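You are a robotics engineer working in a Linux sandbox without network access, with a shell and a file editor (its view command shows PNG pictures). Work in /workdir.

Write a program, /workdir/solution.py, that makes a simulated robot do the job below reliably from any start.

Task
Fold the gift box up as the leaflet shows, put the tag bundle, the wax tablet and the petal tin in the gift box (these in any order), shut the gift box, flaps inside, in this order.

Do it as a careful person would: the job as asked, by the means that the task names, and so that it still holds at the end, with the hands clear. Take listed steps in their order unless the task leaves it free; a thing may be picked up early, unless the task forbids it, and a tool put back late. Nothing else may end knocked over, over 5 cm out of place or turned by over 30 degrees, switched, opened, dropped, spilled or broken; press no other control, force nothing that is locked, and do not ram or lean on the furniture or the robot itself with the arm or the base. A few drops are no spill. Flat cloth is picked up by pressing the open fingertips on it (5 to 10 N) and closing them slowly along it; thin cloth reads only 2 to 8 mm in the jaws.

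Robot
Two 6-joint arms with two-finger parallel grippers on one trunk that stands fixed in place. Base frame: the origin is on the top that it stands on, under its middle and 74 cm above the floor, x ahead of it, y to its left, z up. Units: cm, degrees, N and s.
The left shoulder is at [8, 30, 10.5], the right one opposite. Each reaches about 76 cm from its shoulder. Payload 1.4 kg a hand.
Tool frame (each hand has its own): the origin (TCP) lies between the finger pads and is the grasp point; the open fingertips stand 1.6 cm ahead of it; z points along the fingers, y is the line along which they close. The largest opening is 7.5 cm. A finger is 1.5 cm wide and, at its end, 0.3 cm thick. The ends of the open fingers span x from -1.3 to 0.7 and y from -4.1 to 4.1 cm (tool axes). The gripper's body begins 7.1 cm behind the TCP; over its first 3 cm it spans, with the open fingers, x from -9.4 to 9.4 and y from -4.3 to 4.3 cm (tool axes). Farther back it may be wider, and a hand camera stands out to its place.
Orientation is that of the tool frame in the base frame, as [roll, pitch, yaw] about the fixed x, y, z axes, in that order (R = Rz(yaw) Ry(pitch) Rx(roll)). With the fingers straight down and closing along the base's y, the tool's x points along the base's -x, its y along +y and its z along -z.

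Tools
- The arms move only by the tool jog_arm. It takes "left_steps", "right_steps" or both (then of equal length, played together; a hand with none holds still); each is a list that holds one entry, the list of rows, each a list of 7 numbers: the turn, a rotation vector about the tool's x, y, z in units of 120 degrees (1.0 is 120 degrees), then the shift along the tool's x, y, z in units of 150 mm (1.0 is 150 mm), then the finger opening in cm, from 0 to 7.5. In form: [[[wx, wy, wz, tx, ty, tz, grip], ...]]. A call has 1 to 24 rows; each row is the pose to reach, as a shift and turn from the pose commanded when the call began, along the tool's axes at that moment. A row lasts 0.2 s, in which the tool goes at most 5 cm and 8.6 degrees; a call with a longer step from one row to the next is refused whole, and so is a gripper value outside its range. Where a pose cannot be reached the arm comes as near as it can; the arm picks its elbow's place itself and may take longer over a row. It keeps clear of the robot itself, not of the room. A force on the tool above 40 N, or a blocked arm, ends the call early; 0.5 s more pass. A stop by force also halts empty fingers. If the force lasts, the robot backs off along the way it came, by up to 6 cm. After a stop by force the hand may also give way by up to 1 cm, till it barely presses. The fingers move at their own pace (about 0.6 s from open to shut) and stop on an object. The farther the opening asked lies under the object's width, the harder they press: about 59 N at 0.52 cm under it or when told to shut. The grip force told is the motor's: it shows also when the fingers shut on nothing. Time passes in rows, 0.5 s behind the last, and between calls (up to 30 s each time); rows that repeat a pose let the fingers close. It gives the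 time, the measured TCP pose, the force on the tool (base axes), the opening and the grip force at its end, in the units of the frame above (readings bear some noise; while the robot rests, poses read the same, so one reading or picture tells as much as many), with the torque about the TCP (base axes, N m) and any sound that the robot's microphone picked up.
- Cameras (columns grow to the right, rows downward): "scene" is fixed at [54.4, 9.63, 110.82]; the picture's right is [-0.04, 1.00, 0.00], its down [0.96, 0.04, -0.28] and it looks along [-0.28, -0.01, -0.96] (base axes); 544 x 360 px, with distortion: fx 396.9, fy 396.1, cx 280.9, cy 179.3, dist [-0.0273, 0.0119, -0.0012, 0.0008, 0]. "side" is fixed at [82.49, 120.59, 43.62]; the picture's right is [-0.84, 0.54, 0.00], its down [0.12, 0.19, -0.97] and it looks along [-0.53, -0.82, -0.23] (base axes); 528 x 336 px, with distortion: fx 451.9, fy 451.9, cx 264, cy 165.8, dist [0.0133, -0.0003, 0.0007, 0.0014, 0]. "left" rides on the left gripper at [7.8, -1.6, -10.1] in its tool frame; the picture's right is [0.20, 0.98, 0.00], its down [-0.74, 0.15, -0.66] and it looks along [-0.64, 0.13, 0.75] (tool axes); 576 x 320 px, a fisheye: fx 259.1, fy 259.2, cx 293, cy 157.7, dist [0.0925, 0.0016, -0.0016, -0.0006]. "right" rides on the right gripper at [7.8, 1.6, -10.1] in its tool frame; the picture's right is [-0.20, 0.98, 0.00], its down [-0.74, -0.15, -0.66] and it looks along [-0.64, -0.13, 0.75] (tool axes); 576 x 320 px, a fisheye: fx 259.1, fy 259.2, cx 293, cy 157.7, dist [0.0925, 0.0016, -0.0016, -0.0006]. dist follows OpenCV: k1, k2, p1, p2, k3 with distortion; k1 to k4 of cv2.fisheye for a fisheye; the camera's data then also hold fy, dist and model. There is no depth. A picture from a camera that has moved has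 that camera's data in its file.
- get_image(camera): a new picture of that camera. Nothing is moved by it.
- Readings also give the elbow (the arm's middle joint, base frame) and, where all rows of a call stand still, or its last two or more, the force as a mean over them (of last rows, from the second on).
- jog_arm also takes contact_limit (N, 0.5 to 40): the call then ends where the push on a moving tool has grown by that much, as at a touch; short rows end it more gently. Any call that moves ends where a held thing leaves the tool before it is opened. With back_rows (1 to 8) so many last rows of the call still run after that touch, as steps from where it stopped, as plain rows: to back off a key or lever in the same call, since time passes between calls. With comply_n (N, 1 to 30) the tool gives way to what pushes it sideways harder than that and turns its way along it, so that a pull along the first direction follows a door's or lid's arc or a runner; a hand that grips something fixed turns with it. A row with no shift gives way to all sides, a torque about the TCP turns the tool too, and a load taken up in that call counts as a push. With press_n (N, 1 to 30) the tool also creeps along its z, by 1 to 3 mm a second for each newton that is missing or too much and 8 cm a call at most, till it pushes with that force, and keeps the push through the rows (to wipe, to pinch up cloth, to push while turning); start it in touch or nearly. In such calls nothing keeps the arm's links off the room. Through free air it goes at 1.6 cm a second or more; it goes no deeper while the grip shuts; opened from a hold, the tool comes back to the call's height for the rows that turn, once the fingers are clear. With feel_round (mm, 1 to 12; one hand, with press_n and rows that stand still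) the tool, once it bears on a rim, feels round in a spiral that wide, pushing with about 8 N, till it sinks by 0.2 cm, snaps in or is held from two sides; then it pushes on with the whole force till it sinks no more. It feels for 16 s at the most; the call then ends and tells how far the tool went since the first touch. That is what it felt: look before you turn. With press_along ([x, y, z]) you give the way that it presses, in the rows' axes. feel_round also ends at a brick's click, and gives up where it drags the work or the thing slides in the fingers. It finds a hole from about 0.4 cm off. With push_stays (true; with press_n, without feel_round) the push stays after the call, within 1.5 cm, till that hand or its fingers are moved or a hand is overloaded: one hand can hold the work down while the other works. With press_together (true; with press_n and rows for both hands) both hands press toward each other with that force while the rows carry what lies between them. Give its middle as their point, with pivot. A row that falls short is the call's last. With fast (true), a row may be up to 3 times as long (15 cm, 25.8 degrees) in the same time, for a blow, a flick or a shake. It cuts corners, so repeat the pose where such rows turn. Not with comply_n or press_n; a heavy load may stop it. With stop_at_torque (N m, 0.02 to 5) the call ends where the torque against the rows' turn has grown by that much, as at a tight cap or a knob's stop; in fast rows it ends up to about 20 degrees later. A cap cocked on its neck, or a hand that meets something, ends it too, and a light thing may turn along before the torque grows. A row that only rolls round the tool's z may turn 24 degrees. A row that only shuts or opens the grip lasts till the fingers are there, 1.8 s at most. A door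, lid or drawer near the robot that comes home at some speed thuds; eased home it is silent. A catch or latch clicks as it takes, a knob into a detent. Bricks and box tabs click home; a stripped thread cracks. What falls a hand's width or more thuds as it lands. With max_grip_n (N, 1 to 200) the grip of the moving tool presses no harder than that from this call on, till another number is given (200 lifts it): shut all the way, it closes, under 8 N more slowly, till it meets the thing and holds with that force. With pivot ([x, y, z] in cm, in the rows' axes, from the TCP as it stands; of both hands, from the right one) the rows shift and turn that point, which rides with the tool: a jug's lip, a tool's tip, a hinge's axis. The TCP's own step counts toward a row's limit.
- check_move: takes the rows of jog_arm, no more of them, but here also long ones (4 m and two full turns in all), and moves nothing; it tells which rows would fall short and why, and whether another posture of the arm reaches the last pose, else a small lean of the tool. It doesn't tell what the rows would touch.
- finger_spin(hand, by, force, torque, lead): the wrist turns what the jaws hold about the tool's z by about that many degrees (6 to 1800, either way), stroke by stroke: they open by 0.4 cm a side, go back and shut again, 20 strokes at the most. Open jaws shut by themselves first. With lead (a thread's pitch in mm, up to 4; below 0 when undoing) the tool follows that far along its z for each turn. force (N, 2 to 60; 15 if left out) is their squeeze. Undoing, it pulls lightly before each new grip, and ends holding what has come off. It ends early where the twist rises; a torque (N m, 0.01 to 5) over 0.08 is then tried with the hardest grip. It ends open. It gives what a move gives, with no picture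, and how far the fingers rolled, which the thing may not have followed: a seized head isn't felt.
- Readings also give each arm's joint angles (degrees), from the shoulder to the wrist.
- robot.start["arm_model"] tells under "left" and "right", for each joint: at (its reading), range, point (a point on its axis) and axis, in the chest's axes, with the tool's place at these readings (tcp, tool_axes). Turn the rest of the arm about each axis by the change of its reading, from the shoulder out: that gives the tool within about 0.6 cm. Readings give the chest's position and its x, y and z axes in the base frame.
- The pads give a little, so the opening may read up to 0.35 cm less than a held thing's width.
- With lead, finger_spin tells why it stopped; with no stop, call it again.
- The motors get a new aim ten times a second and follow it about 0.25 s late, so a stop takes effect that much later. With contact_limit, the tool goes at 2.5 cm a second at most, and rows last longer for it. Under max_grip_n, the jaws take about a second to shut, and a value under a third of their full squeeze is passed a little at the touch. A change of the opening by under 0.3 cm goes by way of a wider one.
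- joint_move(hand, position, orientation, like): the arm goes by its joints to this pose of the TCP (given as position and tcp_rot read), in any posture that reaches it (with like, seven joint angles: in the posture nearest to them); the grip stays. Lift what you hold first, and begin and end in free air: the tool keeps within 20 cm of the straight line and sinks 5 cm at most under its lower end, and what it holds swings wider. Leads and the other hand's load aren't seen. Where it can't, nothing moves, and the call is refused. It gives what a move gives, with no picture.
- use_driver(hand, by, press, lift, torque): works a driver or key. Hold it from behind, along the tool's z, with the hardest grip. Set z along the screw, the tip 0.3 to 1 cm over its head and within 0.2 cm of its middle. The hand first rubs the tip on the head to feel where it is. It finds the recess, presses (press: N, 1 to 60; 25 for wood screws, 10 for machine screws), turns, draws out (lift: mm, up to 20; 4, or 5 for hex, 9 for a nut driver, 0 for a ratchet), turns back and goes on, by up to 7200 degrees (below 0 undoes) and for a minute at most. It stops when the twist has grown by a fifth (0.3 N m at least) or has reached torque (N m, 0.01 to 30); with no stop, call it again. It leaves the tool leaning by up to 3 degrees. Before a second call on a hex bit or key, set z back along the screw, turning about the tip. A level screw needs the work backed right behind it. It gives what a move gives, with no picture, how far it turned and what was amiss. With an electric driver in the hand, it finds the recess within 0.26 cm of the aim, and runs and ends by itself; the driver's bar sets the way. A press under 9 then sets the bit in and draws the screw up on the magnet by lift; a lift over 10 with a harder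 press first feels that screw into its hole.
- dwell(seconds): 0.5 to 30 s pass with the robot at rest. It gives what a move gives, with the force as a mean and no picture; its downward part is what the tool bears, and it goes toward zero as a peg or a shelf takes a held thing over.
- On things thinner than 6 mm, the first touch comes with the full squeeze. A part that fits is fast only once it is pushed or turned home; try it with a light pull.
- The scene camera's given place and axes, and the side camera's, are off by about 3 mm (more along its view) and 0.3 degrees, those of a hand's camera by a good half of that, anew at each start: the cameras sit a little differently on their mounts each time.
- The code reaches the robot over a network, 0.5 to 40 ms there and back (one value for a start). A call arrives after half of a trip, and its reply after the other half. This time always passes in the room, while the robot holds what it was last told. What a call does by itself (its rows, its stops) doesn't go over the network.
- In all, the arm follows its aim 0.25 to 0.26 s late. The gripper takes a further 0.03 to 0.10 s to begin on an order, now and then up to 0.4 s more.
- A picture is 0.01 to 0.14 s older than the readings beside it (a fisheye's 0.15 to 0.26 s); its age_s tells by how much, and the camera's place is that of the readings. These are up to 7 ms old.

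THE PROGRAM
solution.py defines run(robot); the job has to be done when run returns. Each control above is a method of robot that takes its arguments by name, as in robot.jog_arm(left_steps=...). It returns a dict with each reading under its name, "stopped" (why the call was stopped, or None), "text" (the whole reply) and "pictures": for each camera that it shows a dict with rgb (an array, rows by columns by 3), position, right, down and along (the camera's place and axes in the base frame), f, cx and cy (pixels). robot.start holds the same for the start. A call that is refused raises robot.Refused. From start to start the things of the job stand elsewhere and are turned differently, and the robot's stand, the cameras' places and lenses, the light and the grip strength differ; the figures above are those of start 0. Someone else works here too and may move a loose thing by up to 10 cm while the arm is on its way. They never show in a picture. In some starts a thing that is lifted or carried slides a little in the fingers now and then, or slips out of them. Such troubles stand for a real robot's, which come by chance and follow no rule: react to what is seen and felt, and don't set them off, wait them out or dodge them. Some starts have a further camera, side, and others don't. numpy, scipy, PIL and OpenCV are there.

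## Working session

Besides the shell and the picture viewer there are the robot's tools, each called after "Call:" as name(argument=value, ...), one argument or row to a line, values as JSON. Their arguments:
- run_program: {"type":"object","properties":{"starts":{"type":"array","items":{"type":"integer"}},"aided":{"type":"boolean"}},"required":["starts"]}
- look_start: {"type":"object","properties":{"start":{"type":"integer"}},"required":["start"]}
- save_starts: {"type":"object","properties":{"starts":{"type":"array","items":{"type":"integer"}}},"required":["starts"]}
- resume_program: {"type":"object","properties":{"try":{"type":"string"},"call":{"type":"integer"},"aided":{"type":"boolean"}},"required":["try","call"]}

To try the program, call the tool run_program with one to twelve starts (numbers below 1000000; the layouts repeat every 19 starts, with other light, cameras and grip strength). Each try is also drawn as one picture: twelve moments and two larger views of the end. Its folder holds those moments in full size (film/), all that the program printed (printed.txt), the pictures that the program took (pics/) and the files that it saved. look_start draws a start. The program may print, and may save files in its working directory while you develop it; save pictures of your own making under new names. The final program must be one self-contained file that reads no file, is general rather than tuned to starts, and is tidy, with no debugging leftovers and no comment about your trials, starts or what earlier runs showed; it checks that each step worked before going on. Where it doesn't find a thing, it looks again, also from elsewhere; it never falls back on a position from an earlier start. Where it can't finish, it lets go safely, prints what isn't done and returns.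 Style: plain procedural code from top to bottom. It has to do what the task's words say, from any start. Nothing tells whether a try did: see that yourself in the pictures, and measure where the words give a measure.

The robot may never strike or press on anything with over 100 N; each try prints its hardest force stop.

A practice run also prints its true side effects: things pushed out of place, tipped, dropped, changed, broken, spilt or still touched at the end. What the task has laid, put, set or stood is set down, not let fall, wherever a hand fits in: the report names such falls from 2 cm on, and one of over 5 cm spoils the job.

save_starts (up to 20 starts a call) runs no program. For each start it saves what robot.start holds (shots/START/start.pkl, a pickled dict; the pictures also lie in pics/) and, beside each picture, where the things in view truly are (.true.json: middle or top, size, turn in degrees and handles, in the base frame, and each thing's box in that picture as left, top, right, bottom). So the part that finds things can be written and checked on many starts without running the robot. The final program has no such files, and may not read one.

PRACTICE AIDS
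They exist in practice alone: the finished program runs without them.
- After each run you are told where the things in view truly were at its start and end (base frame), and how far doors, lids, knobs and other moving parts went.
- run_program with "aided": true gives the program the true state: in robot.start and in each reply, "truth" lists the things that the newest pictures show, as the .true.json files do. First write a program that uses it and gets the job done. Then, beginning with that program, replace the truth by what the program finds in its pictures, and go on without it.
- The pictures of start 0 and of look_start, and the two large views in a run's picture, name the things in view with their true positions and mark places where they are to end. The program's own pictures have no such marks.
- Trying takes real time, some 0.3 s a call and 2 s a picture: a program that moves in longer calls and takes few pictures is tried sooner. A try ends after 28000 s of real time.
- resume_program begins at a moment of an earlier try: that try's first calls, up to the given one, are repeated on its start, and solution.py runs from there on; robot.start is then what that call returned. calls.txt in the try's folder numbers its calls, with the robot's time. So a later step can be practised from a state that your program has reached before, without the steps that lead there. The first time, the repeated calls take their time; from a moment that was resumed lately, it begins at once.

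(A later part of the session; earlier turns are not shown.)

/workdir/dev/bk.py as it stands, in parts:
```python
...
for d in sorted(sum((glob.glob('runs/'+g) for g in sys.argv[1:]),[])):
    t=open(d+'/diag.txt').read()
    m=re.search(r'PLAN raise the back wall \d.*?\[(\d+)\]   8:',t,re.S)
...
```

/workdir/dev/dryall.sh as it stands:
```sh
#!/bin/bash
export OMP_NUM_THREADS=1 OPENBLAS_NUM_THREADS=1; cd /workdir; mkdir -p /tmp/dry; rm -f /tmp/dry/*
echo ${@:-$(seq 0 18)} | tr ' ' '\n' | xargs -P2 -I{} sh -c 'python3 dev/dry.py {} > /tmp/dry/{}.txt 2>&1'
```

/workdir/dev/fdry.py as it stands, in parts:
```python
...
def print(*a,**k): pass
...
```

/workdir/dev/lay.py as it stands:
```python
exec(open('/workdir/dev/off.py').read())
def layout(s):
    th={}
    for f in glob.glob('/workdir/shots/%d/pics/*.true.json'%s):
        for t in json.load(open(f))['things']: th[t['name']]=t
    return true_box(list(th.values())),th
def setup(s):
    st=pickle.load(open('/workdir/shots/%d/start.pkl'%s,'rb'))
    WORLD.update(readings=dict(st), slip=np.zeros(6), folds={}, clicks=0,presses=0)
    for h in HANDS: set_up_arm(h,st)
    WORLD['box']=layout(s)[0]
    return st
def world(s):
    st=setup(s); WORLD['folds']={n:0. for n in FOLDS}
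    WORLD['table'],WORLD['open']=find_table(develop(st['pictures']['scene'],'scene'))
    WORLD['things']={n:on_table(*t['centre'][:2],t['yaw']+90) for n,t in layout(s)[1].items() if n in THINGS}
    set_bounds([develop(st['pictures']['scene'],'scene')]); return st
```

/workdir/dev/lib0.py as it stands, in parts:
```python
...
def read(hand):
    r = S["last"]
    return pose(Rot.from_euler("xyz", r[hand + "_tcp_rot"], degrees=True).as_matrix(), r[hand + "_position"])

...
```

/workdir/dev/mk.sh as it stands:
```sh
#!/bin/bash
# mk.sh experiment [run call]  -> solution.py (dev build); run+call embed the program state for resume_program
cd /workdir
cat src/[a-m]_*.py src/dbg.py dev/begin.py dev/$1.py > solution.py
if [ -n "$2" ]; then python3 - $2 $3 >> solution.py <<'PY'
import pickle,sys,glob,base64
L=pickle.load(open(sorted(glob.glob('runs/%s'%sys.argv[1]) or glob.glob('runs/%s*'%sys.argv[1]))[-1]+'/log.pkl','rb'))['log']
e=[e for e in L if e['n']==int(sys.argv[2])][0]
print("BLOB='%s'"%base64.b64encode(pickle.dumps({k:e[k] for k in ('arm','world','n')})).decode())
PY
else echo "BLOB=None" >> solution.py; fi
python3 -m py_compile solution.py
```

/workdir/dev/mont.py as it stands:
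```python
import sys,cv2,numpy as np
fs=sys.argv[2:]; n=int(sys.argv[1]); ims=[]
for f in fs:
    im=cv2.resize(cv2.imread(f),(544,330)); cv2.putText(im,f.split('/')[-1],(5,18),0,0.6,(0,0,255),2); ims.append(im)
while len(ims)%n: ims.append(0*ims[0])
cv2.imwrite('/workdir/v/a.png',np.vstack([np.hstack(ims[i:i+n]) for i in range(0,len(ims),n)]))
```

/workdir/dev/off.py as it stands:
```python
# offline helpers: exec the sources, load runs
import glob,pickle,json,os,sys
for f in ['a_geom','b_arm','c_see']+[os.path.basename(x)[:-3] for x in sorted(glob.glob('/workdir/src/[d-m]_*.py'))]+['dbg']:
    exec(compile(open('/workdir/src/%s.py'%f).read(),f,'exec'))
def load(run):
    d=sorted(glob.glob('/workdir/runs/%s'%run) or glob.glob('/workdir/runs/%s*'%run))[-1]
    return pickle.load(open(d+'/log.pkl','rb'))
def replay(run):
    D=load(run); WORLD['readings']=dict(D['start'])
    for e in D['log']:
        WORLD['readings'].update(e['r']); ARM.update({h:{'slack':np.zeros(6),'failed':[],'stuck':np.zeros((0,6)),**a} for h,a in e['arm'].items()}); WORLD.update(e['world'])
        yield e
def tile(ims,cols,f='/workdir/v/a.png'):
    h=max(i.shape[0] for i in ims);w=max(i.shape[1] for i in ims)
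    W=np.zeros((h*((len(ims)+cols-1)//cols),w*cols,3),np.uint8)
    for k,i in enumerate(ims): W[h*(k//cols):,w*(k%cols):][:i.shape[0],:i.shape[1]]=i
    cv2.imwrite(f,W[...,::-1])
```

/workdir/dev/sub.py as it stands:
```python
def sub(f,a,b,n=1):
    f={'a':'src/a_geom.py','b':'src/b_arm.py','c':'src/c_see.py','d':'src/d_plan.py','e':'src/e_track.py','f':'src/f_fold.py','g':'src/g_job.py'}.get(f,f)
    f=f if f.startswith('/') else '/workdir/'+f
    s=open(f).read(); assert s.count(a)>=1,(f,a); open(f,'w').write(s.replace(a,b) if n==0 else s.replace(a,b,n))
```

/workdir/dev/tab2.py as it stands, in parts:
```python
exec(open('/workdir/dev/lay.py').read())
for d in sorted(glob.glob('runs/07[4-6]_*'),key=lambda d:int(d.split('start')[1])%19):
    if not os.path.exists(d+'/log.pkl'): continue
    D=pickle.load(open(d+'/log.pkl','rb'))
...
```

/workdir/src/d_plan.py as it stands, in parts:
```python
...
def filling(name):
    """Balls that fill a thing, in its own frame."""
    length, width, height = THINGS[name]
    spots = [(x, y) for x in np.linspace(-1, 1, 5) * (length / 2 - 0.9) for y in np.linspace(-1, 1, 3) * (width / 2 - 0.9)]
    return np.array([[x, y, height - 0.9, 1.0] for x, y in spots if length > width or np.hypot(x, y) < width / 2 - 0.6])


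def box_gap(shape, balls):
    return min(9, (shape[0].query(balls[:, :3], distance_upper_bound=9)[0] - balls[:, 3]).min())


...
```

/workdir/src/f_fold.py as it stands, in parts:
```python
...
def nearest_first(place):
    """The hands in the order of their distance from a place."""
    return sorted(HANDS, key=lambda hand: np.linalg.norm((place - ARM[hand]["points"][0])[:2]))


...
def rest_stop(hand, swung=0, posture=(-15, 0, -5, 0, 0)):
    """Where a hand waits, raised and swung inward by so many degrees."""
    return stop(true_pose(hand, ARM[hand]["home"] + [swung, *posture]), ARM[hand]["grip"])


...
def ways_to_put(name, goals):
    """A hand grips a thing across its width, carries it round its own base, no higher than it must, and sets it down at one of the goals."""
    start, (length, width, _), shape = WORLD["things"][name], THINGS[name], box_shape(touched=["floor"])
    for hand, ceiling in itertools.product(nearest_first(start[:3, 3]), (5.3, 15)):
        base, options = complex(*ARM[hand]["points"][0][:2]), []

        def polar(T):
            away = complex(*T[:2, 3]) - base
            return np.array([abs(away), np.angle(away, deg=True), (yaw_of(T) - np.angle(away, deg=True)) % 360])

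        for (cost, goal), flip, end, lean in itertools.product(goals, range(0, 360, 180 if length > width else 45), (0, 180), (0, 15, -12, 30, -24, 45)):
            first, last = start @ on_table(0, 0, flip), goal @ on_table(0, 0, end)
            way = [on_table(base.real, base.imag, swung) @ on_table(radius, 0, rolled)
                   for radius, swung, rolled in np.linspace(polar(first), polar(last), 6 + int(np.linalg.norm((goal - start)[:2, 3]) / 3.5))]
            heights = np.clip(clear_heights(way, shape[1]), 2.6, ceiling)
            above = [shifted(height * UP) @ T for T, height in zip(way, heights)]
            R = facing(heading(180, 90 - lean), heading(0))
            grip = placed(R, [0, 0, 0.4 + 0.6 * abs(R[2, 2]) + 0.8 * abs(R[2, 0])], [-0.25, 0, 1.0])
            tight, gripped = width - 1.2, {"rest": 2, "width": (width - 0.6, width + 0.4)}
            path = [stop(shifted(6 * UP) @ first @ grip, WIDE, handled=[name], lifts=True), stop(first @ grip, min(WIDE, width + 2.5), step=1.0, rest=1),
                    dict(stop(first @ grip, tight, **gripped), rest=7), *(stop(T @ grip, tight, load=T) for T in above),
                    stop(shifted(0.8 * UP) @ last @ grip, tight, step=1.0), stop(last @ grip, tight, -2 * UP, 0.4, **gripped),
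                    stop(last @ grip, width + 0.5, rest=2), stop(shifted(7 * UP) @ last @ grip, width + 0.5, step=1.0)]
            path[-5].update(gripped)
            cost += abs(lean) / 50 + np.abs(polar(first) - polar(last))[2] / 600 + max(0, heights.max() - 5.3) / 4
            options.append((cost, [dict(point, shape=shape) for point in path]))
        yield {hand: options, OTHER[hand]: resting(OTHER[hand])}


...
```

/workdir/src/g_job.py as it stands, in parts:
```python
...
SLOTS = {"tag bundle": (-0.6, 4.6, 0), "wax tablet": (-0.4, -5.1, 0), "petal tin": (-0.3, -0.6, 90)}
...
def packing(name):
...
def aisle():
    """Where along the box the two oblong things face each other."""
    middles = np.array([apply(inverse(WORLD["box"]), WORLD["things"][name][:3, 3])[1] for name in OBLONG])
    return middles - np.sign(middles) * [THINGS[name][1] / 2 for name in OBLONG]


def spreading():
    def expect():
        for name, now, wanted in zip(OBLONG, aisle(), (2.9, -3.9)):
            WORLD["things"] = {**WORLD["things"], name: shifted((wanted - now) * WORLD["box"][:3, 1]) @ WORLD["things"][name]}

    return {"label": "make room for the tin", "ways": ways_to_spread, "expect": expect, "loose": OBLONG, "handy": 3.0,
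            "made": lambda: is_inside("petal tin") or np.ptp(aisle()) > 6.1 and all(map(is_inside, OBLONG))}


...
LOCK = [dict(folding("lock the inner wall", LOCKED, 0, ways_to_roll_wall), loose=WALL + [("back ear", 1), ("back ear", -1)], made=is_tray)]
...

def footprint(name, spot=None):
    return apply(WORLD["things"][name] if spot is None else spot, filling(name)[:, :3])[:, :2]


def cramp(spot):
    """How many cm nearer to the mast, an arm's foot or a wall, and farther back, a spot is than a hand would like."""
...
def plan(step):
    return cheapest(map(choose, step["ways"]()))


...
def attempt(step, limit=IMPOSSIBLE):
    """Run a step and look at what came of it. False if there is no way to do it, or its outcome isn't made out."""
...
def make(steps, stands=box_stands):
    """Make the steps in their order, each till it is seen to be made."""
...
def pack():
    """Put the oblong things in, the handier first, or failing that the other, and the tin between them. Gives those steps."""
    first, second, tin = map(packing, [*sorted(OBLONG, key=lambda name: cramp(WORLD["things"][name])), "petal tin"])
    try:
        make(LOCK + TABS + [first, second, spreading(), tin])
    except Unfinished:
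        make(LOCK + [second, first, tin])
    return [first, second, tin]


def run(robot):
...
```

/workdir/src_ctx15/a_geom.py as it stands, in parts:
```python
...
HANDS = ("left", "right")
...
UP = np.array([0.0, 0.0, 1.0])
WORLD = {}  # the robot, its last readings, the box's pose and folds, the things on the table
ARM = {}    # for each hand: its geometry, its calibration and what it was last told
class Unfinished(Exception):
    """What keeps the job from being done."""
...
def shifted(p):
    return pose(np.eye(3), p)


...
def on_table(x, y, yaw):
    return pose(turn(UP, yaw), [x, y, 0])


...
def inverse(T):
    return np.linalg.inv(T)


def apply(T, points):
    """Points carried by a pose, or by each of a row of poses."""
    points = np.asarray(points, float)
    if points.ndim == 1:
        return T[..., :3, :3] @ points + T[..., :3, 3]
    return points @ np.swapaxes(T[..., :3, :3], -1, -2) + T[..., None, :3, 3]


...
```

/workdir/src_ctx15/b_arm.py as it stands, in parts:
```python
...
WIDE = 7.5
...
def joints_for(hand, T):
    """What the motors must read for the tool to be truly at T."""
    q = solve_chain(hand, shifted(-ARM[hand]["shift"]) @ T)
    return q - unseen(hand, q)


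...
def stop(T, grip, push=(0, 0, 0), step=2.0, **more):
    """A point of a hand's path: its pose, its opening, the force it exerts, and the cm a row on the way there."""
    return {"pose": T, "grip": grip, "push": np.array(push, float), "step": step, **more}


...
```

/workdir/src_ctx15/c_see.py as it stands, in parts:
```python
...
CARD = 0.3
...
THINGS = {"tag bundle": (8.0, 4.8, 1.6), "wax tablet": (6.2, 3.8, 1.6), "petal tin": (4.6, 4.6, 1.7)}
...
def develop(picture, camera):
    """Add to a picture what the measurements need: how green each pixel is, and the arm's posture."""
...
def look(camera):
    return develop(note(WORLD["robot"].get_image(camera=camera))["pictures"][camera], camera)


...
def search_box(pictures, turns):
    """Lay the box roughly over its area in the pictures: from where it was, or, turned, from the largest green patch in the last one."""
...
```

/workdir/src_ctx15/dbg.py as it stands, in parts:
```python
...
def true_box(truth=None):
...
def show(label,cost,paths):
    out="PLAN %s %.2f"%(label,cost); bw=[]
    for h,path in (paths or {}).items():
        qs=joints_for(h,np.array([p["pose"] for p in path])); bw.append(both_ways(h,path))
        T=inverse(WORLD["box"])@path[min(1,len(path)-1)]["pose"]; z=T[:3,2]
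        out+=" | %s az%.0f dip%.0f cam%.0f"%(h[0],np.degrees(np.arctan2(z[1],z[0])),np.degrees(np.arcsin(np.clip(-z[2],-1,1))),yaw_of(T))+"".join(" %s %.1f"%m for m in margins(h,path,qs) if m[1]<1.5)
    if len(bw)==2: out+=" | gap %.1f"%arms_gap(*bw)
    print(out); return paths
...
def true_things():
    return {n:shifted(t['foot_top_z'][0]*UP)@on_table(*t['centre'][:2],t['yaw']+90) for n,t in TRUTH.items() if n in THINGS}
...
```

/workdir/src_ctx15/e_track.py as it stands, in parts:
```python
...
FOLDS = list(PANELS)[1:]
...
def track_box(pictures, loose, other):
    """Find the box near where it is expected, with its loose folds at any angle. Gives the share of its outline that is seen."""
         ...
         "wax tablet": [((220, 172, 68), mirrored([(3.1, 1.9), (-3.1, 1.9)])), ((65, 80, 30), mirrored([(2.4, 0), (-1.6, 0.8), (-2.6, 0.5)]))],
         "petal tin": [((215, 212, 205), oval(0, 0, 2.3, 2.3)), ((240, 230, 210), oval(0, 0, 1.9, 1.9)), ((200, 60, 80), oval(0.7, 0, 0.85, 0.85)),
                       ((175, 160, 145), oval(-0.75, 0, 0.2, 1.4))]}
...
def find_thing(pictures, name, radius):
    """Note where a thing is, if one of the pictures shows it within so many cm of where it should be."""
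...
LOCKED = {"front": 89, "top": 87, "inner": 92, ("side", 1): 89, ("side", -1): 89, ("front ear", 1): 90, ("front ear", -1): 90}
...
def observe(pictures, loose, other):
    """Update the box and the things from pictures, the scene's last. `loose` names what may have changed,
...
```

View /workdir/v/a.png

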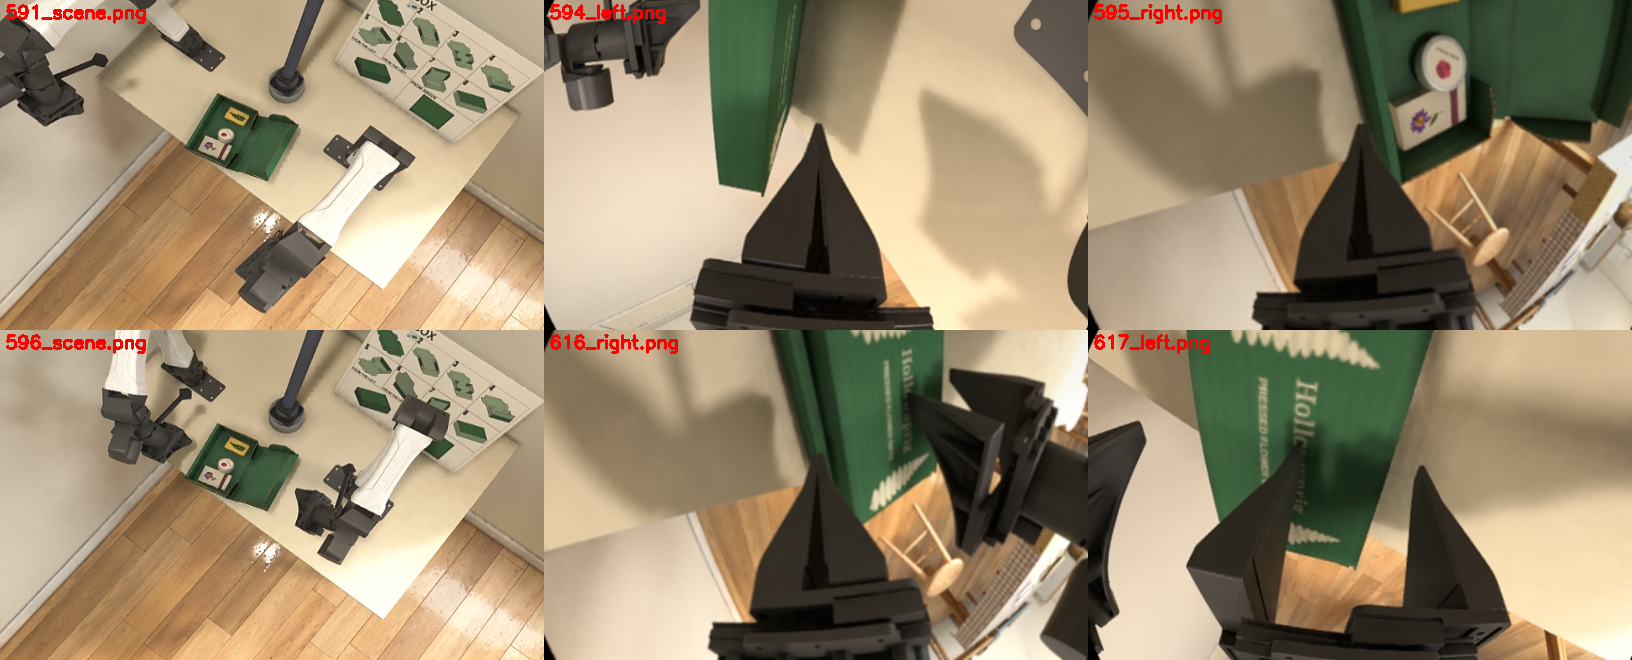

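```bash
cd /workdir; export OMP_NUM_THREADS=1 OPENBLAS_NUM_THREADS=1; grep -n "^THINGS" src/*.py; sed -n 60,128p src/e_track.py; cat > dev/tin.py <<'E'
exec(open('/workdir/dev/lay.py').read())
def pic(f,cam):
    d=json.load(open(f[:-3]+'json')); d['rgb']=cv2.imread(f)[...,::-1].copy(); return develop(d,cam)
def rep():
    y=apply(inverse(WORLD['box']),WORLD['things']['petal tin'][:3,3]); a=aisle(); return '%s x%.1f gaps %.1f %.1f'%(a,y[0],a[0]-y[1]-THINGS['petal tin'][1]/2,y[1]-a[1]-THINGS['petal tin'][1]/2)
for d in sorted(glob.glob('runs/07[0-7]_*')):
    if not os.path.exists(d+'/log.pkl'): continue
    m=re.findall(r'\[(\d+)\] after put the petal',open(d+'/diag.txt').read())
    if not m: continue
    D=pickle.load(open(d+'/log.pkl','rb')); n=int(m[-1]); TRUTH.clear()
    for e in D['log']:
        if e['r'].get('truth'): TRUTH.update({x['name']:x for x in e['r']['truth']})
        if e['n']==n+1: break
    WORLD.update(e['world']); F=WORLD['folds']; a=rep(); WORLD.update(box=true_box(list(TRUTH.values())),things=true_things()); print(d[5:],a,'| true',rep(),'z',TRUTH['petal tin']['centre'][2],flush=True)
world(110); WORLD['folds']=F
for h in HANDS: ARM[h]['aim']=joints_for(h,rest_stop(h)['pose'])
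WORLD['box']=on_table(22.7,-4.9,-79)
p=pic('runs/078_start110/pics/591_scene.png','scene'); search_box([p],range(-30,31,15)); print(track_box([p],[],F))
WORLD['things']={k:WORLD['box']@shifted(CARD*UP)@on_table(*v) for k,v in SLOTS.items()}
for k in THINGS: print(find_thing([p],k,13))
print(rep())
E
timeout 300 python3 dev/tin.py; python3 dev/mont.py 3 $(ls runs/078_start110/pics/*.png | tail -19 | head -6)
```

```text
src/c_see.py:7:THINGS = {"tag bundle": (8.0, 4.8, 1.6), "wax tablet": (6.2, 3.8, 1.6), "petal tin": (4.6, 4.6, 1.7)}

def oval(x, y, a, b):
    return [x, y] + turn(UP, np.arange(0, 360, 15))[:, :2, 0] * [a, b]


# What the things look like from above: patches of colour, the whole top first.
LOOKS = {"tag bundle": [((215, 200, 172), mirrored([(4, 2.4), (-4, 2.4)])), ((130, 52, 70), mirrored([(-1.85, 2.4), (-2.8, 2.4)])),
                        ((100, 55, 125), oval(1.85, 0.05, 1.15, 1.1)), ((190, 140, 55), oval(1.85, 0.05, 0.45, 0.45)),
                        ((70, 80, 40), oval(0.3, 0.55, 0.5, 0.25))],
         "wax tablet": [((220, 172, 68), mirrored([(3.1, 1.9), (-3.1, 1.9)])), ((65, 80, 30), mirrored([(2.4, 0), (-1.6, 0.8), (-2.6, 0.5)]))],
         "petal tin": [((215, 212, 205), oval(0, 0, 2.3, 2.3)), ((240, 230, 210), oval(0, 0, 1.9, 1.9)), ((200, 60, 80), oval(0.7, 0, 0.85, 0.85)),
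                       ((175, 160, 145), oval(-0.75, 0, 0.2, 1.4))]}
TABLE_COLOUR, CARD_COLOUR = (185, 170, 142), (45, 85, 55)


def tints(rgb):
    """Two tints and the fine detail of an image, none of which changes much with the light."""
    red, green, blue = np.moveaxis(np.log(cv2.GaussianBlur(rgb, (0, 0), 1.3) + 8), 2, 0)
    fine, coarse = (cv2.GaussianBlur(np.log(rgb.sum(2) + 24), (0, 0), size) for size in (0.8, 2.5))
    return np.dstack([red - green, blue - green, 0.1 * np.tanh((fine - coarse) / 0.08)])


def likeness(name, ground, yaw):
    """A thing from above at four pixels a cm, and a mask of it with a little of the ground."""
    image, mask = np.full((176, 176, 3), ground, np.float32), np.zeros((176, 176), np.float32)
    for colour, outline in LOOKS[name]:
        corners = [np.int32(np.round(16 * np.array(outline) @ turn(UP, -yaw)[:2, :2] + 87.5))]
        cv2.fillPoly(image, corners, colour)
        cv2.polylines(cv2.fillPoly(mask, corners, 1), corners, True, 1, 20)
    image, mask = (cv2.resize(each, (44, 44), interpolation=cv2.INTER_AREA) for each in (image, mask))
    return tints(image), np.uint8(mask > 0.5)


def match_thing(picture, name, middle, radius):
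    """The best match for a thing's top near a place, on the table and not on another thing: its score, up to 1, and the thing's pose."""
    frame, grid = shifted([*middle, THINGS[name][2]]), np.arange(-radius - 5.375, radius + 5.4, 0.25)
    above = tints(from_above(picture, picture["smooth"], frame, grid, grid))
    above += np.random.default_rng(0).normal(0, 0.02, above.shape)
    places = middle + np.stack(np.meshgrid(grid[:-43], grid[:-43]), -1) + 5.375
    allowed = np.abs((places - WORLD["table"][:2, 3]) @ WORLD["table"][:2, 0] + 21) < 25
    for other in set(WORLD["things"]) - {name}:
        allowed &= np.linalg.norm(places - WORLD["things"][other][:2, 3], axis=2) > 3.5

    def match(ground, yaw):
        image, mask = likeness(name, ground, yaw)
        scores = np.where(allowed, cv2.matchTemplate(above, image, cv2.TM_CCOEFF_NORMED, mask=mask), 0)
        return scores.max(), ground, yaw, *places.reshape(-1, 2)[scores.argmax()]

    _, ground, yaw, *_ = max(match(ground, yaw) for ground in (TABLE_COLOUR, CARD_COLOUR) for yaw in range(0, 360, 15))
    score, _, yaw, x, y = max(match(ground, yaw + change) for change in range(-10, 11, 2))
    return score, on_table(x, y, yaw)


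def find_thing(pictures, name, radius):
    """Note where a thing is, if one of the pictures shows it within so many cm of where it should be."""
    middle, best = WORLD["things"].get(name, shifted([15, 0, 0]))[:2, 3], (0.6, None)
    for picture in pictures:
        if best[0] < 0.75:
            best = max(best, match_thing(picture, name, middle, radius), key=lambda match: match[0])
    if best[1] is not None:
        WORLD["things"] = {**WORLD["things"], name: best[1]}
    return best[1] is not None


# ---------------------------------------------------------------- taking stock

# The folds that a locked front wall holds fast.
LOCKED = {"front": 89, "top": 87, "inner": 92, ("side", 1): 89, ("side", -1): 89, ("front ear", 1): 90, ("front ear", -1): 90}

073_start73 [ 1.62 -3.46] x0.3 gaps 0.2 0.3 | true [ 1.71 -3.85] x0.2 gaps 0.4 0.6 z 1.2
073_start74 [ 2.33 -3.41] x-0.5 gaps 0.2 0.9 | true [ 2.17 -3.36] x-0.5 gaps 0.1 0.9 z 1.2
073_start75 [ 2.6  -3.17] x-0.2 gaps 0.2 0.9 | true [ 2.46 -3.23] x-0.1 gaps 0.0 1.1 z 1.2
073_start78 [ 2.29 -3.43] x0.0 gaps 0.6 0.5 | true [ 2.15 -3.51] x-0.0 gaps 0.6 0.5 z 1.2
073_start80 [ 2.91 -2.61] x-0.4 gaps -0.2 1.1 | true [ 2.76 -2.51] x-0.5 gaps -0.1 0.8 z 1.9
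073_start82 [ 2.39 -3.36] x0.0 gaps 0.1 1.0 | true [ 2.34 -3.45] x-0.2 gaps 0.5 0.7 z 1.2
073_start86 [ 2.33 -3.5 ] x-1.1 gaps -0.4 1.6 | true [ 2.17 -3.28] x-1.1 gaps -0.3 1.1 z 1.9
073_start87 [ 2.19 -3.3 ] x0.0 gaps 0.4 0.5 | true [ 2.08 -3.4 ] x-0.1 gaps 0.1 0.8 z 1.2
073_start88 [ 2.35 -3.6 ] x-0.1 gaps 0.3 1.0 | true [ 2.28 -3.46] x-0.0 gaps 0.5 0.6 z 1.2
073_start89 [ 2.33 -3.63] x0.5 gaps 1.4 -0.0 | true [ 2.11 -3.69] x0.4 gaps 1.2 0.0 z 1.2
073_start91 [ 2.  -3.4] x-0.8 gaps -0.5 1.3 | true [ 2.14 -3.27] x-0.8 gaps -0.3 1.1 z 1.9
075_start82 [ 3.14 -4.44] x-0.7 gaps 1.0 2.0 | true [ 2.99 -4.37] x-0.6 gaps 1.3 1.5 z 1.2
076_start100 [ 2.9 -3.9] x-0.5 gaps 0.4 1.8 | true [ 2.77 -3.87] x-0.5 gaps 0.4 1.6 z 1.2
076_start101 [ 2.9  -4.21] x-0.4 gaps 0.7 1.8 | true [ 2.86 -4.2 ] x-0.5 gaps 1.1 1.3 z 1.2
076_start103 [ 3.14 -3.84] x-0.4 gaps 0.8 1.6 | true [ 3.01 -3.76] x-0.5 gaps 0.9 1.3 z 1.2
076_start104 [ 3.69 -3.9 ] x-0.6 gaps 1.6 1.4 | true [ 3.4  -3.87] x-0.6 gaps 1.6 1.1 z 1.2
076_start107 [ 2.9  -4.46] x-0.3 gaps 1.3 1.5 | true [ 2.94 -4.31] x-0.2 gaps 1.6 1.1 z 1.2
076_start109 [ 3.14 -3.9 ] x-0.4 gaps 0.8 1.6 | true [ 3.13 -3.87] x-0.6 gaps 1.2 1.2 z 1.2
076_start95 [ 2.9  -3.77] x-0.8 gaps 0.8 1.3 | true [ 2.64 -3.76] x-0.8 gaps 0.7 1.1 z 1.2
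076_start96 [ 2.96 -3.66] x0.4 gaps 1.3 0.7 | true [ 2.96 -3.71] x0.3 gaps 1.4 0.7 z 1.2
076_start97 [ 2.9  -3.66] x-0.8 gaps 1.0 1.0 | true [ 2.94 -3.75] x-0.8 gaps 1.3 0.8 z 1.2
076_start98 [ 3.63 -3.6 ] x-0.2 gaps 1.8 0.8 | true [ 3.32 -3.69] x-0.1 gaps 1.8 0.6 z 1.2
076_start99 [ 3.24 -3.9 ] x-0.9 gaps 1.0 1.5 | true [ 3.09 -3.91] x-0.7 gaps 1.1 1.3 z 1.2
077_start102 [ 3.39 -3.9 ] x-1.1 gaps 1.2 1.5 | true [ 3.15 -4.02] x-1.0 gaps 1.4 1.1 z 1.2
0.9175755058159809
True
True
True
[ 2.88 -4.08] x-1.1 gaps -0.0 2.4
```

View /workdir/v/a.png

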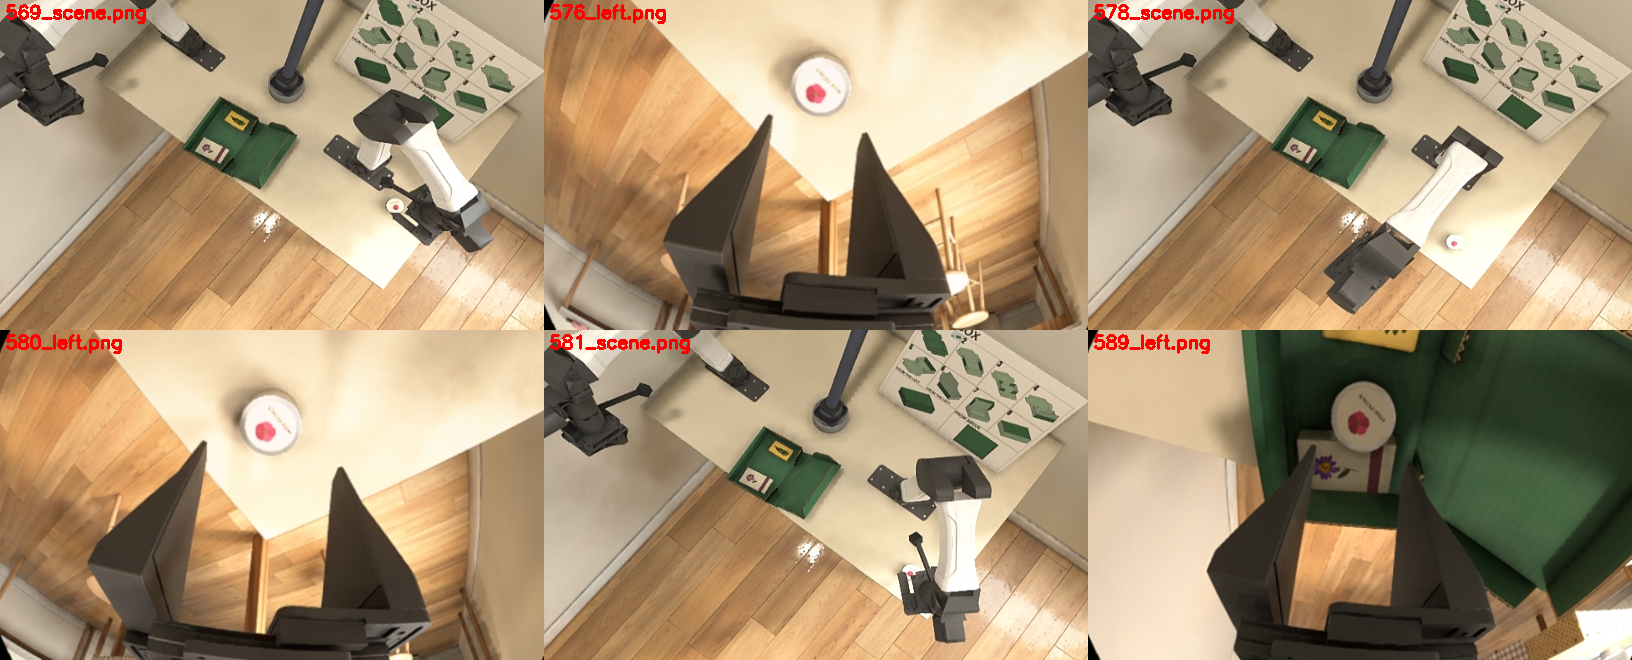

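```bash
cd /workdir; export OMP_NUM_THREADS=1 OPENBLAS_NUM_THREADS=1; python3 - <<'E'
exec(open('/workdir/dev/sub.py').read())
sub('g','''def spreading():''','''def is_tin_propped():
    """Whether the tin is so near an oblong thing that its rim may rest on it."""
    y = apply(inverse(WORLD["box"]), WORLD["things"]["petal tin"][:3, 3])[1]
    return np.abs(aisle() - y).min() < THINGS["petal tin"][1] / 2 + 0.25


def spreading():''')
sub('g','''        make(LOCK + [second, first, tin])
''','''        make(LOCK + [second, first, tin])
    if is_tin_propped():
        attempt(tin)
''')
E
cat > dev/e119.py <<'E'
exec(open('/workdir/dev/lay.py').read())
world(118)
F={n:0. for n in FOLDS}; F.update(LOCKED); F.update({'back':35,'flap':72,('wing',1):86,('wing',-1):86,('back ear',1):84,('back ear',-1):84}); WORLD['folds']=F
for h in HANDS: ARM[h]['aim']=joints_for(h,rest_stop(h)['pose'])
def test(name):
    t=time.time(); step=packing(name); cost,paths=plan(step); show('put %.1fs'%(time.time()-t),cost,paths)
    if cost>50:
        for o in step['ways']():
            h=next(iter(o)); why('',h,list(o[h]),2)
WORLD['box']=on_table(17.7,15.2,57)
WORLD['things']={'wax tablet':on_table(22.2,11.8,237),'petal tin':on_table(22.4,29,0),'tag bundle':on_table(18.2,10.7,-87)}
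test('tag bundle')
world(110); WORLD['folds']=F
WORLD['box']=on_table(22.7,-4.9,-79)
for x in (-1.3,0,0.6):
  for yaw in (0,20):
    WORLD['things']={k:WORLD['box']@on_table(*v) for k,v in {'wax tablet':(-.5,-5.9,0),'petal tin':(x,.7,yaw),'tag bundle':(-.3,5.3,0)}.items()}
    test('petal tin')
E
python3 dev/e119.py; grep -n "after put the petal" runs/073_start91/diag.txt runs/073_start86/diag.txt | cut -c1-100; grep -n "^IMPOSSIBLE\|^EASY" src/*.py
```

```text
PLAN put 0.1s inf
WHY  l 16.4 c=0.36 itself 0.5 things -1.2 [ 56 -13 125  54  82 -29] [ 57 -29 132  71  76 -64]
WHY  l 16.7 c=0.66 itself 0.5 things -1.1 [ 49 -25 136  45  72 -33] [ 39 -32 135  74  60 -82]
WHY  l 16.4 c=1.56 itself 0.5 things -1.2 [ 56 -13 125  54  82 -29] [ 57 -29 130  73  76 -64]
WHY  l 16.7 c=1.86 itself 0.5 things -1.1 [ 49 -25 136  45  72 -33] [ 39 -32 133  75  60 -82]
WHY  r 31.1 c=0.37 itself 0.6 things -1.4 palm -0.5 fingers 0.4 [ 73  29  76  59  84 -19] [81 45 47 73 96 23]
WHY  r 32.0 c=0.67 itself 0.7 things -1.2 palm -1.2 fingers 0.5 [ 70  16  98  37  79 -19] [ 83  28  78  46 103  23]
WHY  r 31.1 c=1.57 itself 0.6 things -1.4 palm -0.5 fingers 0.4 [ 73  29  76  59  84 -19] [81 45 44 75 96 23]
WHY  r 31.9 c=1.87 itself 0.7 things -1.2 palm -1.2 fingers 0.5 [ 70  16  98  37  79 -19] [ 83  28  76  47 103  23]
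PLAN put 0.1s 0.81 | r az90 dip90 cam-90 | l az77 dip70 cam-101 joints 1.5 | gap 18.0
PLAN put 0.2s 1.19 | r az110 dip90 cam-70 things 0.5 | l az77 dip70 cam-101 joints 1.5 | gap 16.9
PLAN put 0.2s 0.88 | r az90 dip90 cam-90 fingers 1.5 | l az77 dip70 cam-101 joints 1.5 | gap 19.2
PLAN put 0.2s 1.41 | r az110 dip90 cam-70 things 0.5 fingers 1.2 | l az77 dip70 cam-101 joints 1.5 | gap 18.0
PLAN put 0.6s inf
WHY  r 13.4 c=0.30 fingers -0.1 [ 55   3 110  55 100  43] [ 58   2 107  59 100  46]
WHY  r 13.4 c=0.00 fingers -0.0 [49 14 98 66 89 38] [52 13 97 69 89 41]
WHY  r 13.3 c=0.94 fingers -0.1 [ 55   3 110  55 100  43] [ 58   2 106  60 100  46]
WHY  r 13.4 c=0.64 fingers -0.0 [49 14 98 66 89 38] [52 12 96 70 89 41]
WHY  l 13.5 c=0.00 fingers -0.0 [ 69  25  83  71  90 -99] [ 71  22  84  72  90 -97]
WHY  l 13.5 c=0.30 fingers -0.1 [ 64  26  81  68 104  74] [ 65  23  82  71 104  76]
WHY  l 13.4 c=0.94 fingers -0.1 [ 64  26  81  68 104  74] [ 65  23  80  72 104  76]
WHY  l 13.5 c=0.64 fingers -0.0 [ 69  25  83  71  90 -99] [ 71  22  83  74  90 -97]
PLAN put 0.2s 1.94 | r az110 dip90 cam-70 things 0.8 fingers 0.2 | l az77 dip70 cam-101 joints 1.5 | gap 18.5
runs/073_start91/diag.txt:321:[502] after put the petal tin in: FE+=90 FE-=90 BE+=85 S+=89 FW=89 WT=
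runs/073_start86/diag.txt:372:[568] after put the petal tin in: box(-0.2 0.0 -0.2) FE+=90 FE-=90 BE+
src/d_plan.py:5:EASY, IMPOSSIBLE = 2.2, 10.0  # costs of plans
```

```bash
cd /workdir; export OMP_NUM_THREADS=1 OPENBLAS_NUM_THREADS=1; python3 - <<'E'
exec(open('/workdir/dev/sub.py').read())
fp='''def footprint(name, spot=None):
    return apply(WORLD["things"][name] if spot is None else spot, filling(name)[:, :3])[:, :2]


'''
sub('g',fp,'')
sub('d','def box_gap(shape, balls):',fp+'def box_gap(shape, balls):')
sub('f','''    for hand, ceiling in itertools.product(nearest_first(start[:3, 3]), (5.3, 15)):''','''    beneath = [other for other in THINGS if other != name and cdist(footprint(name), footprint(other)).min() < 1]
    for hand, ceiling in itertools.product(nearest_first(start[:3, 3]), (5.3, 17)):''')
sub('f','WIDE, handled=[name], lifts=True), stop(first @ grip, min(WIDE, width + 2.5), step=1.0, rest=1),\n                    dict(','WIDE, handled=[name, *beneath], lifts=True),\n                    stop(first @ grip, min(WIDE, width + 2.5), step=1.0, rest=1),\n                    dict(')
E
python3 dev/e119.py | head -3; cat > dev/x61.py <<'E'
def after_survey():
    WORLD['presses']=3; tin=packing('petal tin'); observe([look('scene')],['petal tin'],WORLD['folds'])
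    print('propped',is_tin_propped()); attempt(tin); print('propped',is_tin_propped(),tin['made']())
    raise Unfinished('test')
E
dev/mk.sh x61 073_start91 502; cat dev/drysum.sh; (dev/dryall.sh > /dev/null 2>&1 &)
```

```text
PLAN put 0.1s 1.80 | l az-144 dip75 cam36 itself 0.5 fingers 1.2 | r az-55 dip71 cam123 joints 1.2 | gap 28.2
PLAN put 0.1s 0.81 | r az90 dip90 cam-90 | l az77 dip70 cam-101 joints 1.5 | gap 18.0
PLAN put 0.2s 1.19 | r az110 dip90 cam-70 things 0.5 | l az77 dip70 cam-101 joints 1.5 | gap 16.9
for f in $(ls /tmp/dry/*.txt | sort -V); do grep -v '^==' $f | sed -E 's/ +rehearse.*//' | tr -d '\n' | sed -E 's/(raise a side|turn an ear in|raise front wa|crease front w|lock inner wal) [012]\.[0-9][lr]; //g; s/move box withi/mv/g; s/turn a wing in/W/g; s/turn flap in/F/g; s/raise back wal/B/g; s/ bundle?| tablet?| tin ?//g; s/Done: the gift.*shut\./DONE /' | cut -c1-${W:-420}; echo; done
```

Call:
resume_program(
  try="073_start91",
  call=502,
  aided=true,
)

```text
start 91: the program ran to its end; ended at 1547 s after 13 calls; force stops 0; side effects: none; picture: runs/080_start91/film.png
truly, at the start (base frame, cm): gift box middle [21.9, 13.4, 0.2], turned 89.0 degrees; tag bundle middle [21.4, -16.5, 0.8], turned 172.0 degrees; gift box inside top [21.7, 13.4, 0.3], turned 89.0 degrees; wax tablet middle [12.3, -13.4, 0.8], turned 111.0 degrees; petal tin middle [10.9, 45.0, 0.9], turned -37.0 degrees; gift box right front ear middle [30.8, 24.5, 0.2], turned to -0.0 degrees (shut 90.0, open 0.0); gift box inner wall middle [35.2, 13.1, 0.2], turned to -0.0 degrees (shut 90.0, open 0.0); gift box wall top middle [32.8, 13.1, 0.2], turned to -0.0 degrees (shut 90.0, open 0.0); gift box right side middle [22.1, 24.7, 0.2],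 turned to 0.0 degrees (shut 90.0, open 0.0); gift box front wall middle [30.3, 13.2, 0.2], turned to -0.0 degrees (shut 90.0, open 0.0); gift box right back ear middle [13.8, 24.9, 0.2], turned to 0.0 degrees (shut 90.0, open 0.0); gift box left front ear middle [30.2, 1.9, 0.2], turned to -0.0 degrees (shut 90.0, open 0.0); gift box back wall middle [13.4, 13.6, 0.2], turned to -0.0 degrees (shut 90.0, open 0.0); gift box left side middle [21.6, 2.1, 0.2], turned to 0.0 degrees (shut 90.0, open 0.0); gift box right lid wing middle [5.5, 24.0, 0.2], turned to 0.0 degrees (shut 90.0, open 0.0); gift box lid middle [5.5, 13.8, 0.2], turned to -0.0 degrees (shut 90.0, open 0.0)
truly, at the end (base frame, cm): gift box middle [22.1, -4.6, 0.2], turned 11.0 degrees; tag bundle middle [26.9, -5.0, 1.1], turned -169.0 degrees; gift box inside top [22.1, -4.4, 0.3], turned 11.0 degrees; wax tablet middle [16.5, -6.7, 1.1], turned -163.0 degrees; petal tin middle [20.9, -4.6, 1.2], turned -12.0 degrees; gift box right lid wing middle [28.2, 10.0, 8.0], turned to 85.1 degrees (shut 90.0, open 0.0); gift box lid flap middle [18.6, 12.7, 11.9], turned to 73.5 degrees (shut 90.0, open 0.0); gift box right front ear middle [29.6, -9.1, 2.3], turned to 89.5 degrees (shut 90.0, open 0.0); gift box wall top middle [23.3, -10.4, 4.5], turned to 88.3 degrees (shut 90.0, open 0.0); gift box front wall middle [23.4, -10.8, 2.3], turned to 89.3 degrees (shut 90.0, open 0.0); gift box inner wall middle [23.2, -10.1, 2.4], turned to 90.8 degrees (shut 90.0, open 0.0); gift box lid middle [19.3, 9.1, 6.6], turned to -0.2 degrees (shut 90.0, open 0.0); gift box right side middle [31.1, -2.8, 2.3], turned to 89.1 degrees (shut 90.0, open 0.0); gift box left front ear middle [16.9, -11.7, 2.3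], turned to 89.5 degrees (shut 90.0, open 0.0); gift box right back ear middle [27.5, 2.8, 2.3], turned to 84.6 degrees (shut 90.0, open 0.0); gift box back wall middle [20.5, 3.2, 1.6], turned to 40.3 degrees (shut 90.0, open 0.0)
truly, parts that move: gift box right front ear turns from 90 (shut) to 0 (open) degrees: -0 at the start, -16.3 to 140.8 on the way, 89.5 at the end; gift box inner wall turns from 90 (shut) to 0 (open) degrees: -0 at the start, -2.2 to 110.7 on the way, 90.8 at the end; gift box wall top turns from 90 (shut) to 0 (open) degrees: -0 at the start, -0 to 98.8 on the way, 88.3 at the end; gift box right side turns from 90 (shut) to 0 (open) degrees: 0 at the start, 0 to 141.8 on the way, 89.1 at the end; gift box front wall turns from 90 (shut) to 0 (open) degrees: -0 at the start, -0.3 to 94.6 on the way, 89.3 at the end; gift box right back ear turns from 90 (shut) to 0 (open) degrees: 0 at the start, -16.2 to 139.4 on the way, 84.6 at the end; gift box left front ear turns from 90 (shut) to 0 (open) degrees: -0 at the start, -13.6 to 140 on the way, 89.5 at the end; gift box back wall turns from 90 (shut) to 0 (open) degrees: -0 at the start, -1.9 to 89.9 on the way, 40.3 at the end
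Not done: folding the gift box up, putting the things in and shutting it (test).
cpu 3 calls 13 time 1547
```

```bash
cd /workdir; cut -c1-200 runs/080_start91/diag.txt; W=520 sh dev/drysum.sh; pgrep -f dry.py | wc -l
```

```text
[503] see pet 0.91 moved(0.2 -0.9 4.7) ERR box(-0.03 0.19 -0.1) pet(-0.4 -0.2 63)
propped True
PLAN put the petal tin in 1.12 | r az76 dip75 cam-104 things 1.5 | l az77 dip69 cam-109 joints 1.5 | gap 20.4
[506] see pet 0.93 slr(-0.1 -0.1 0.0) ERR box(0.00 0.11 0.1) pet(-0.1 -1.0 22)
[507]   2: FE+=90 FE-=90 BE+=85 BE-=85 S+=89 S-=89 FW=89 WT=88 IW=91 BW=40 | r tip(0.2 0.6 0.5) d(0.3 -0.3 -0.0) F(-1 -1 5) w7.16
[508]   3: box(0.4 -0.1 -1.2) | r tip(-0.7 0.9 0.5) d(-0.1 -0.0 -0.0) F(3 -3 -0) w4.45
[509]   9: box(0.4 -0.1 -1.2) | r tip(-0.6 -0.8 5.6) d(0.1 -0.2 -0.3) F(-3 4 2) w4.45
[510]   11: box(0.4 -0.1 -1.2) | r tip(-0.3 -0.9 0.5) d(0.4 -0.3 -0.3) F(-1 -0 3) w4.45
[511]   12: box(0.2 -0.1 -1.4) | r tip(-0.3 -0.6 0.8) d(0.2 -0.1 -0.1) F(1 0 -2) w5.16
[512]   13: box(0.2 -0.1 -1.4) | r tip(-0.4 -0.5 7.7) d(0.1 0.0 -0.1) F(1 0 -3) w5.16
[515] see pet 0.95 slr(-0.0 -0.0 -0.1) ERR box(-0.07 0.10 0.4) tag(-0.7 -0.1 1) wax(0.2 0.7 -7) pet(0.1 -0.3 -5)
[515] after put the petal tin in: FE+=90 FE-=90 BE+=85 S+=89 FW=89 WT=88 IW=91 BW=40 FLAP=74 W+=85
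1547 s  put the petal tin in: carried out
propped True True
Not done: folding the gift box up, putting the things in and shutting it (test).
cpu 3 calls 13 time 1547
raise a side inf;mv 0.8l;    0 s  move the box within reach: carried out   0 s  raise a side: carried out   0 s  raise a side: carried out   0 s  turn an ear in: carried out   0 s  turn an ear in: carried out   0 s  turn an ear in: carried out   0 s  turn an ear in: carried out   0 s  raise the front wall: carried out   0 s  crease the front wall's top: carried out   0 s  lock the inner wall: carried outpress tabs hom 1.2l;    0 s  press the tabs home: carried outB 1.3l;    0 s  raise the back wall: carried outpres

raise a side inf;move petal1.6l;    0 s  move the petalaside: carried outmv 0.9l;    0 s  move the box within reach: carried out   0 s  raise a side: carried out   0 s  raise a side: carried out   0 s  turn an ear in: carried out   0 s  turn an ear in: carried out   0 s  turn an ear in: carried out   0 s  turn an ear in: carried out   0 s  raise the front wall: carried out   0 s  crease the front wall's top: carried out   0 s  lock the inner wall: carried outpress tabs hom 1.2r;    0 s  press the tabs home: carried

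raise a side inf;move tag 1.0r;    0 s  move the tag aside: carried outmv 1.2l;    0 s  move the box within reach: carried out   0 s  raise a side: carried out   0 s  raise a side: carried out   0 s  turn an ear in: carried out   0 s  turn an ear in: carried out   0 s  turn an ear in: carried out   0 s  turn an ear in: carried out   0 s  raise the front wall: carried out   0 s  crease the front wall's top: carried out   0 s  lock the inner wall: carried outpress tabs hom 1.2l;    0 s  press the tabs home: carried o

raise a side inf;mv 1.1l;    0 s  move the box within reach: carried out   0 s  raise a side: carried out   0 s  raise a side: carried out   0 s  turn an ear in: carried out   0 s  turn an ear in: carried out   0 s  turn an ear in: carried outturn an ear in 15.5l;mv 1.8l;    0 s  move the box within reach: carried outturn an ear in 3.6l;    0 s  turn an ear in: carried out   0 s  raise the front wall: carried outcrease front w 2.9l;mv 1.8l;    0 s  move the box within reach: carried out   0 s  crease the front wall

raise a side inf;move wax 1.9r;    0 s  move the wax aside: carried outmove petal1.2l;    0 s  move the petalaside: carried outmv 0.7l;    0 s  move the box within reach: carried out   0 s  raise a side: carried out   0 s  raise a side: carried out   0 s  turn an ear in: carried out   0 s  turn an ear in: carried out   0 s  turn an ear in: carried out   0 s  turn an ear in: carried out   0 s  raise the front wall: carried out   0 s  crease the front wall's top: carried out   0 s  lock the inner wall: carried outpre

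raise a side inf;move wax 1.2r;    0 s  move the wax aside: carried outmv 0.7l;    0 s  move the box within reach: carried out   0 s  raise a side: carried out   0 s  raise a side: carried out   0 s  turn an ear in: carried out   0 s  turn an ear in: carried out   0 s  turn an ear in: carried out   0 s  turn an ear in: carried out   0 s  raise the front wall: carried out   0 s  crease the front wall's top: carried out   0 s  lock the inner wall: carried outpress tabs hom 1.2l;    0 s  press the tabs home: carried o

raise a side inf;move petal1.3l;    0 s  move the petalaside: carried outmv 0.8l;    0 s  move the box within reach: carried out   0 s  raise a side: carried out   0 s  raise a side: carried out   0 s  turn an ear in: carried out   0 s  turn an ear in: carried out   0 s  turn an ear in: carried out   0 s  turn an ear in: carried out   0 s  raise the front wall: carried out   0 s  crease the front wall's top: carried out   0 s  lock the inner wall: carried outpress tabs hom 1.2r;    0 s  press the tabs home: carried

raise a side inf;mv 0.7l;    0 s  move the box within reach: carried out   0 s  raise a side: carried out   0 s  raise a side: carried out   0 s  turn an ear in: carried out   0 s  turn an ear in: carried out   0 s  turn an ear in: carried out   0 s  turn an ear in: carried out   0 s  raise the front wall: carried out   0 s  crease the front wall's top: carried out   0 s  lock the inner wall: carried outpress tabs hom 1.2l;    0 s  press the tabs home: carried outB 1.8l;    0 s  raise the back wall: carried outpres

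raise a side inf;mv 1.1l;    0 s  move the box within reach: carried out   0 s  raise a side: carried out   0 s  raise a side: carried out   0 s  turn an ear in: carried out   0 s  turn an ear in: carried out   0 s  turn an ear in: carried out   0 s  turn an ear in: carried out   0 s  raise the front wall: carried out   0 s  crease the front wall's top: carried out   0 s  lock the inner wall: carried outpress tabs hom 1.2l;    0 s  press the tabs home: carried outB 1.7l;    0 s  raise the back wall: carried outpres

raise a side inf;move tag 2.1r;    0 s  move the tag aside: carried outmv 0.6l;    0 s  move the box within reach: carried out   0 s  raise a side: carried out   0 s  raise a side: carried out   0 s  turn an ear in: carried out   0 s  turn an ear in: carried out   0 s  turn an ear in: carried out   0 s  turn an ear in: carried out   0 s  raise the front wall: carried out   0 s  crease the front wall's top: carried out   0 s  lock the inner wall: carried outpress tabs hom 1.2l;    0 s  press the tabs home: carried o

raise a side inf;move petal1.0l;    0 s  move the petalaside: carried outmv 0.8l;    0 s  move the box within reach: carried out   0 s  raise a side: carried out   0 s  raise a side: carried out   0 s  turn an ear in: carried out   0 s  turn an ear in: carried out   0 s  turn an ear in: carried out   0 s  turn an ear in: carried out   0 s  raise the front wall: carried out   0 s  crease the front wall's top: carried out   0 s  lock the inner wall: carried outpress tabs hom 1.2r;    0 s  press the tabs home: carried

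raise a side inf;move wax 0.8r;    0 s  move the wax aside: carried outmv 0.6l;    0 s  move the box within reach: carried out   0 s  raise a side: carried out   0 s  raise a side: carried out   0 s  turn an ear in: carried out   0 s  turn an ear in: carried out   0 s  turn an ear in: carried out   0 s  turn an ear in: carried out   0 s  raise the front wall: carried out   0 s  crease the front wall's top: carried out   0 s  lock the inner wall: carried outpress tabs hom 1.2l;    0 s  press the tabs home: carried o

raise a side inf;mv 0.7l;    0 s  move the box within reach: carried out   0 s  raise a side: carried out   0 s  raise a side: carried out   0 s  turn an ear in: carried out   0 s  turn an ear in: carried out   0 s  turn an ear in: carried outturn an ear in 2.8l;   0 s  turn an ear in: carried out   0 s  raise the front wall: carried out   0 s  crease the front wall's top: carried out   0 s  lock the inner wall: carried outpress tabs hom 1.1l;    0 s  press the tabs home: carried outB 1.8l;    0 s  raise the back w

raise a side inf;move petal1.0l;    0 s  move the petalaside: carried outmv 1.2l;    0 s  move the box within reach: carried out

5
```

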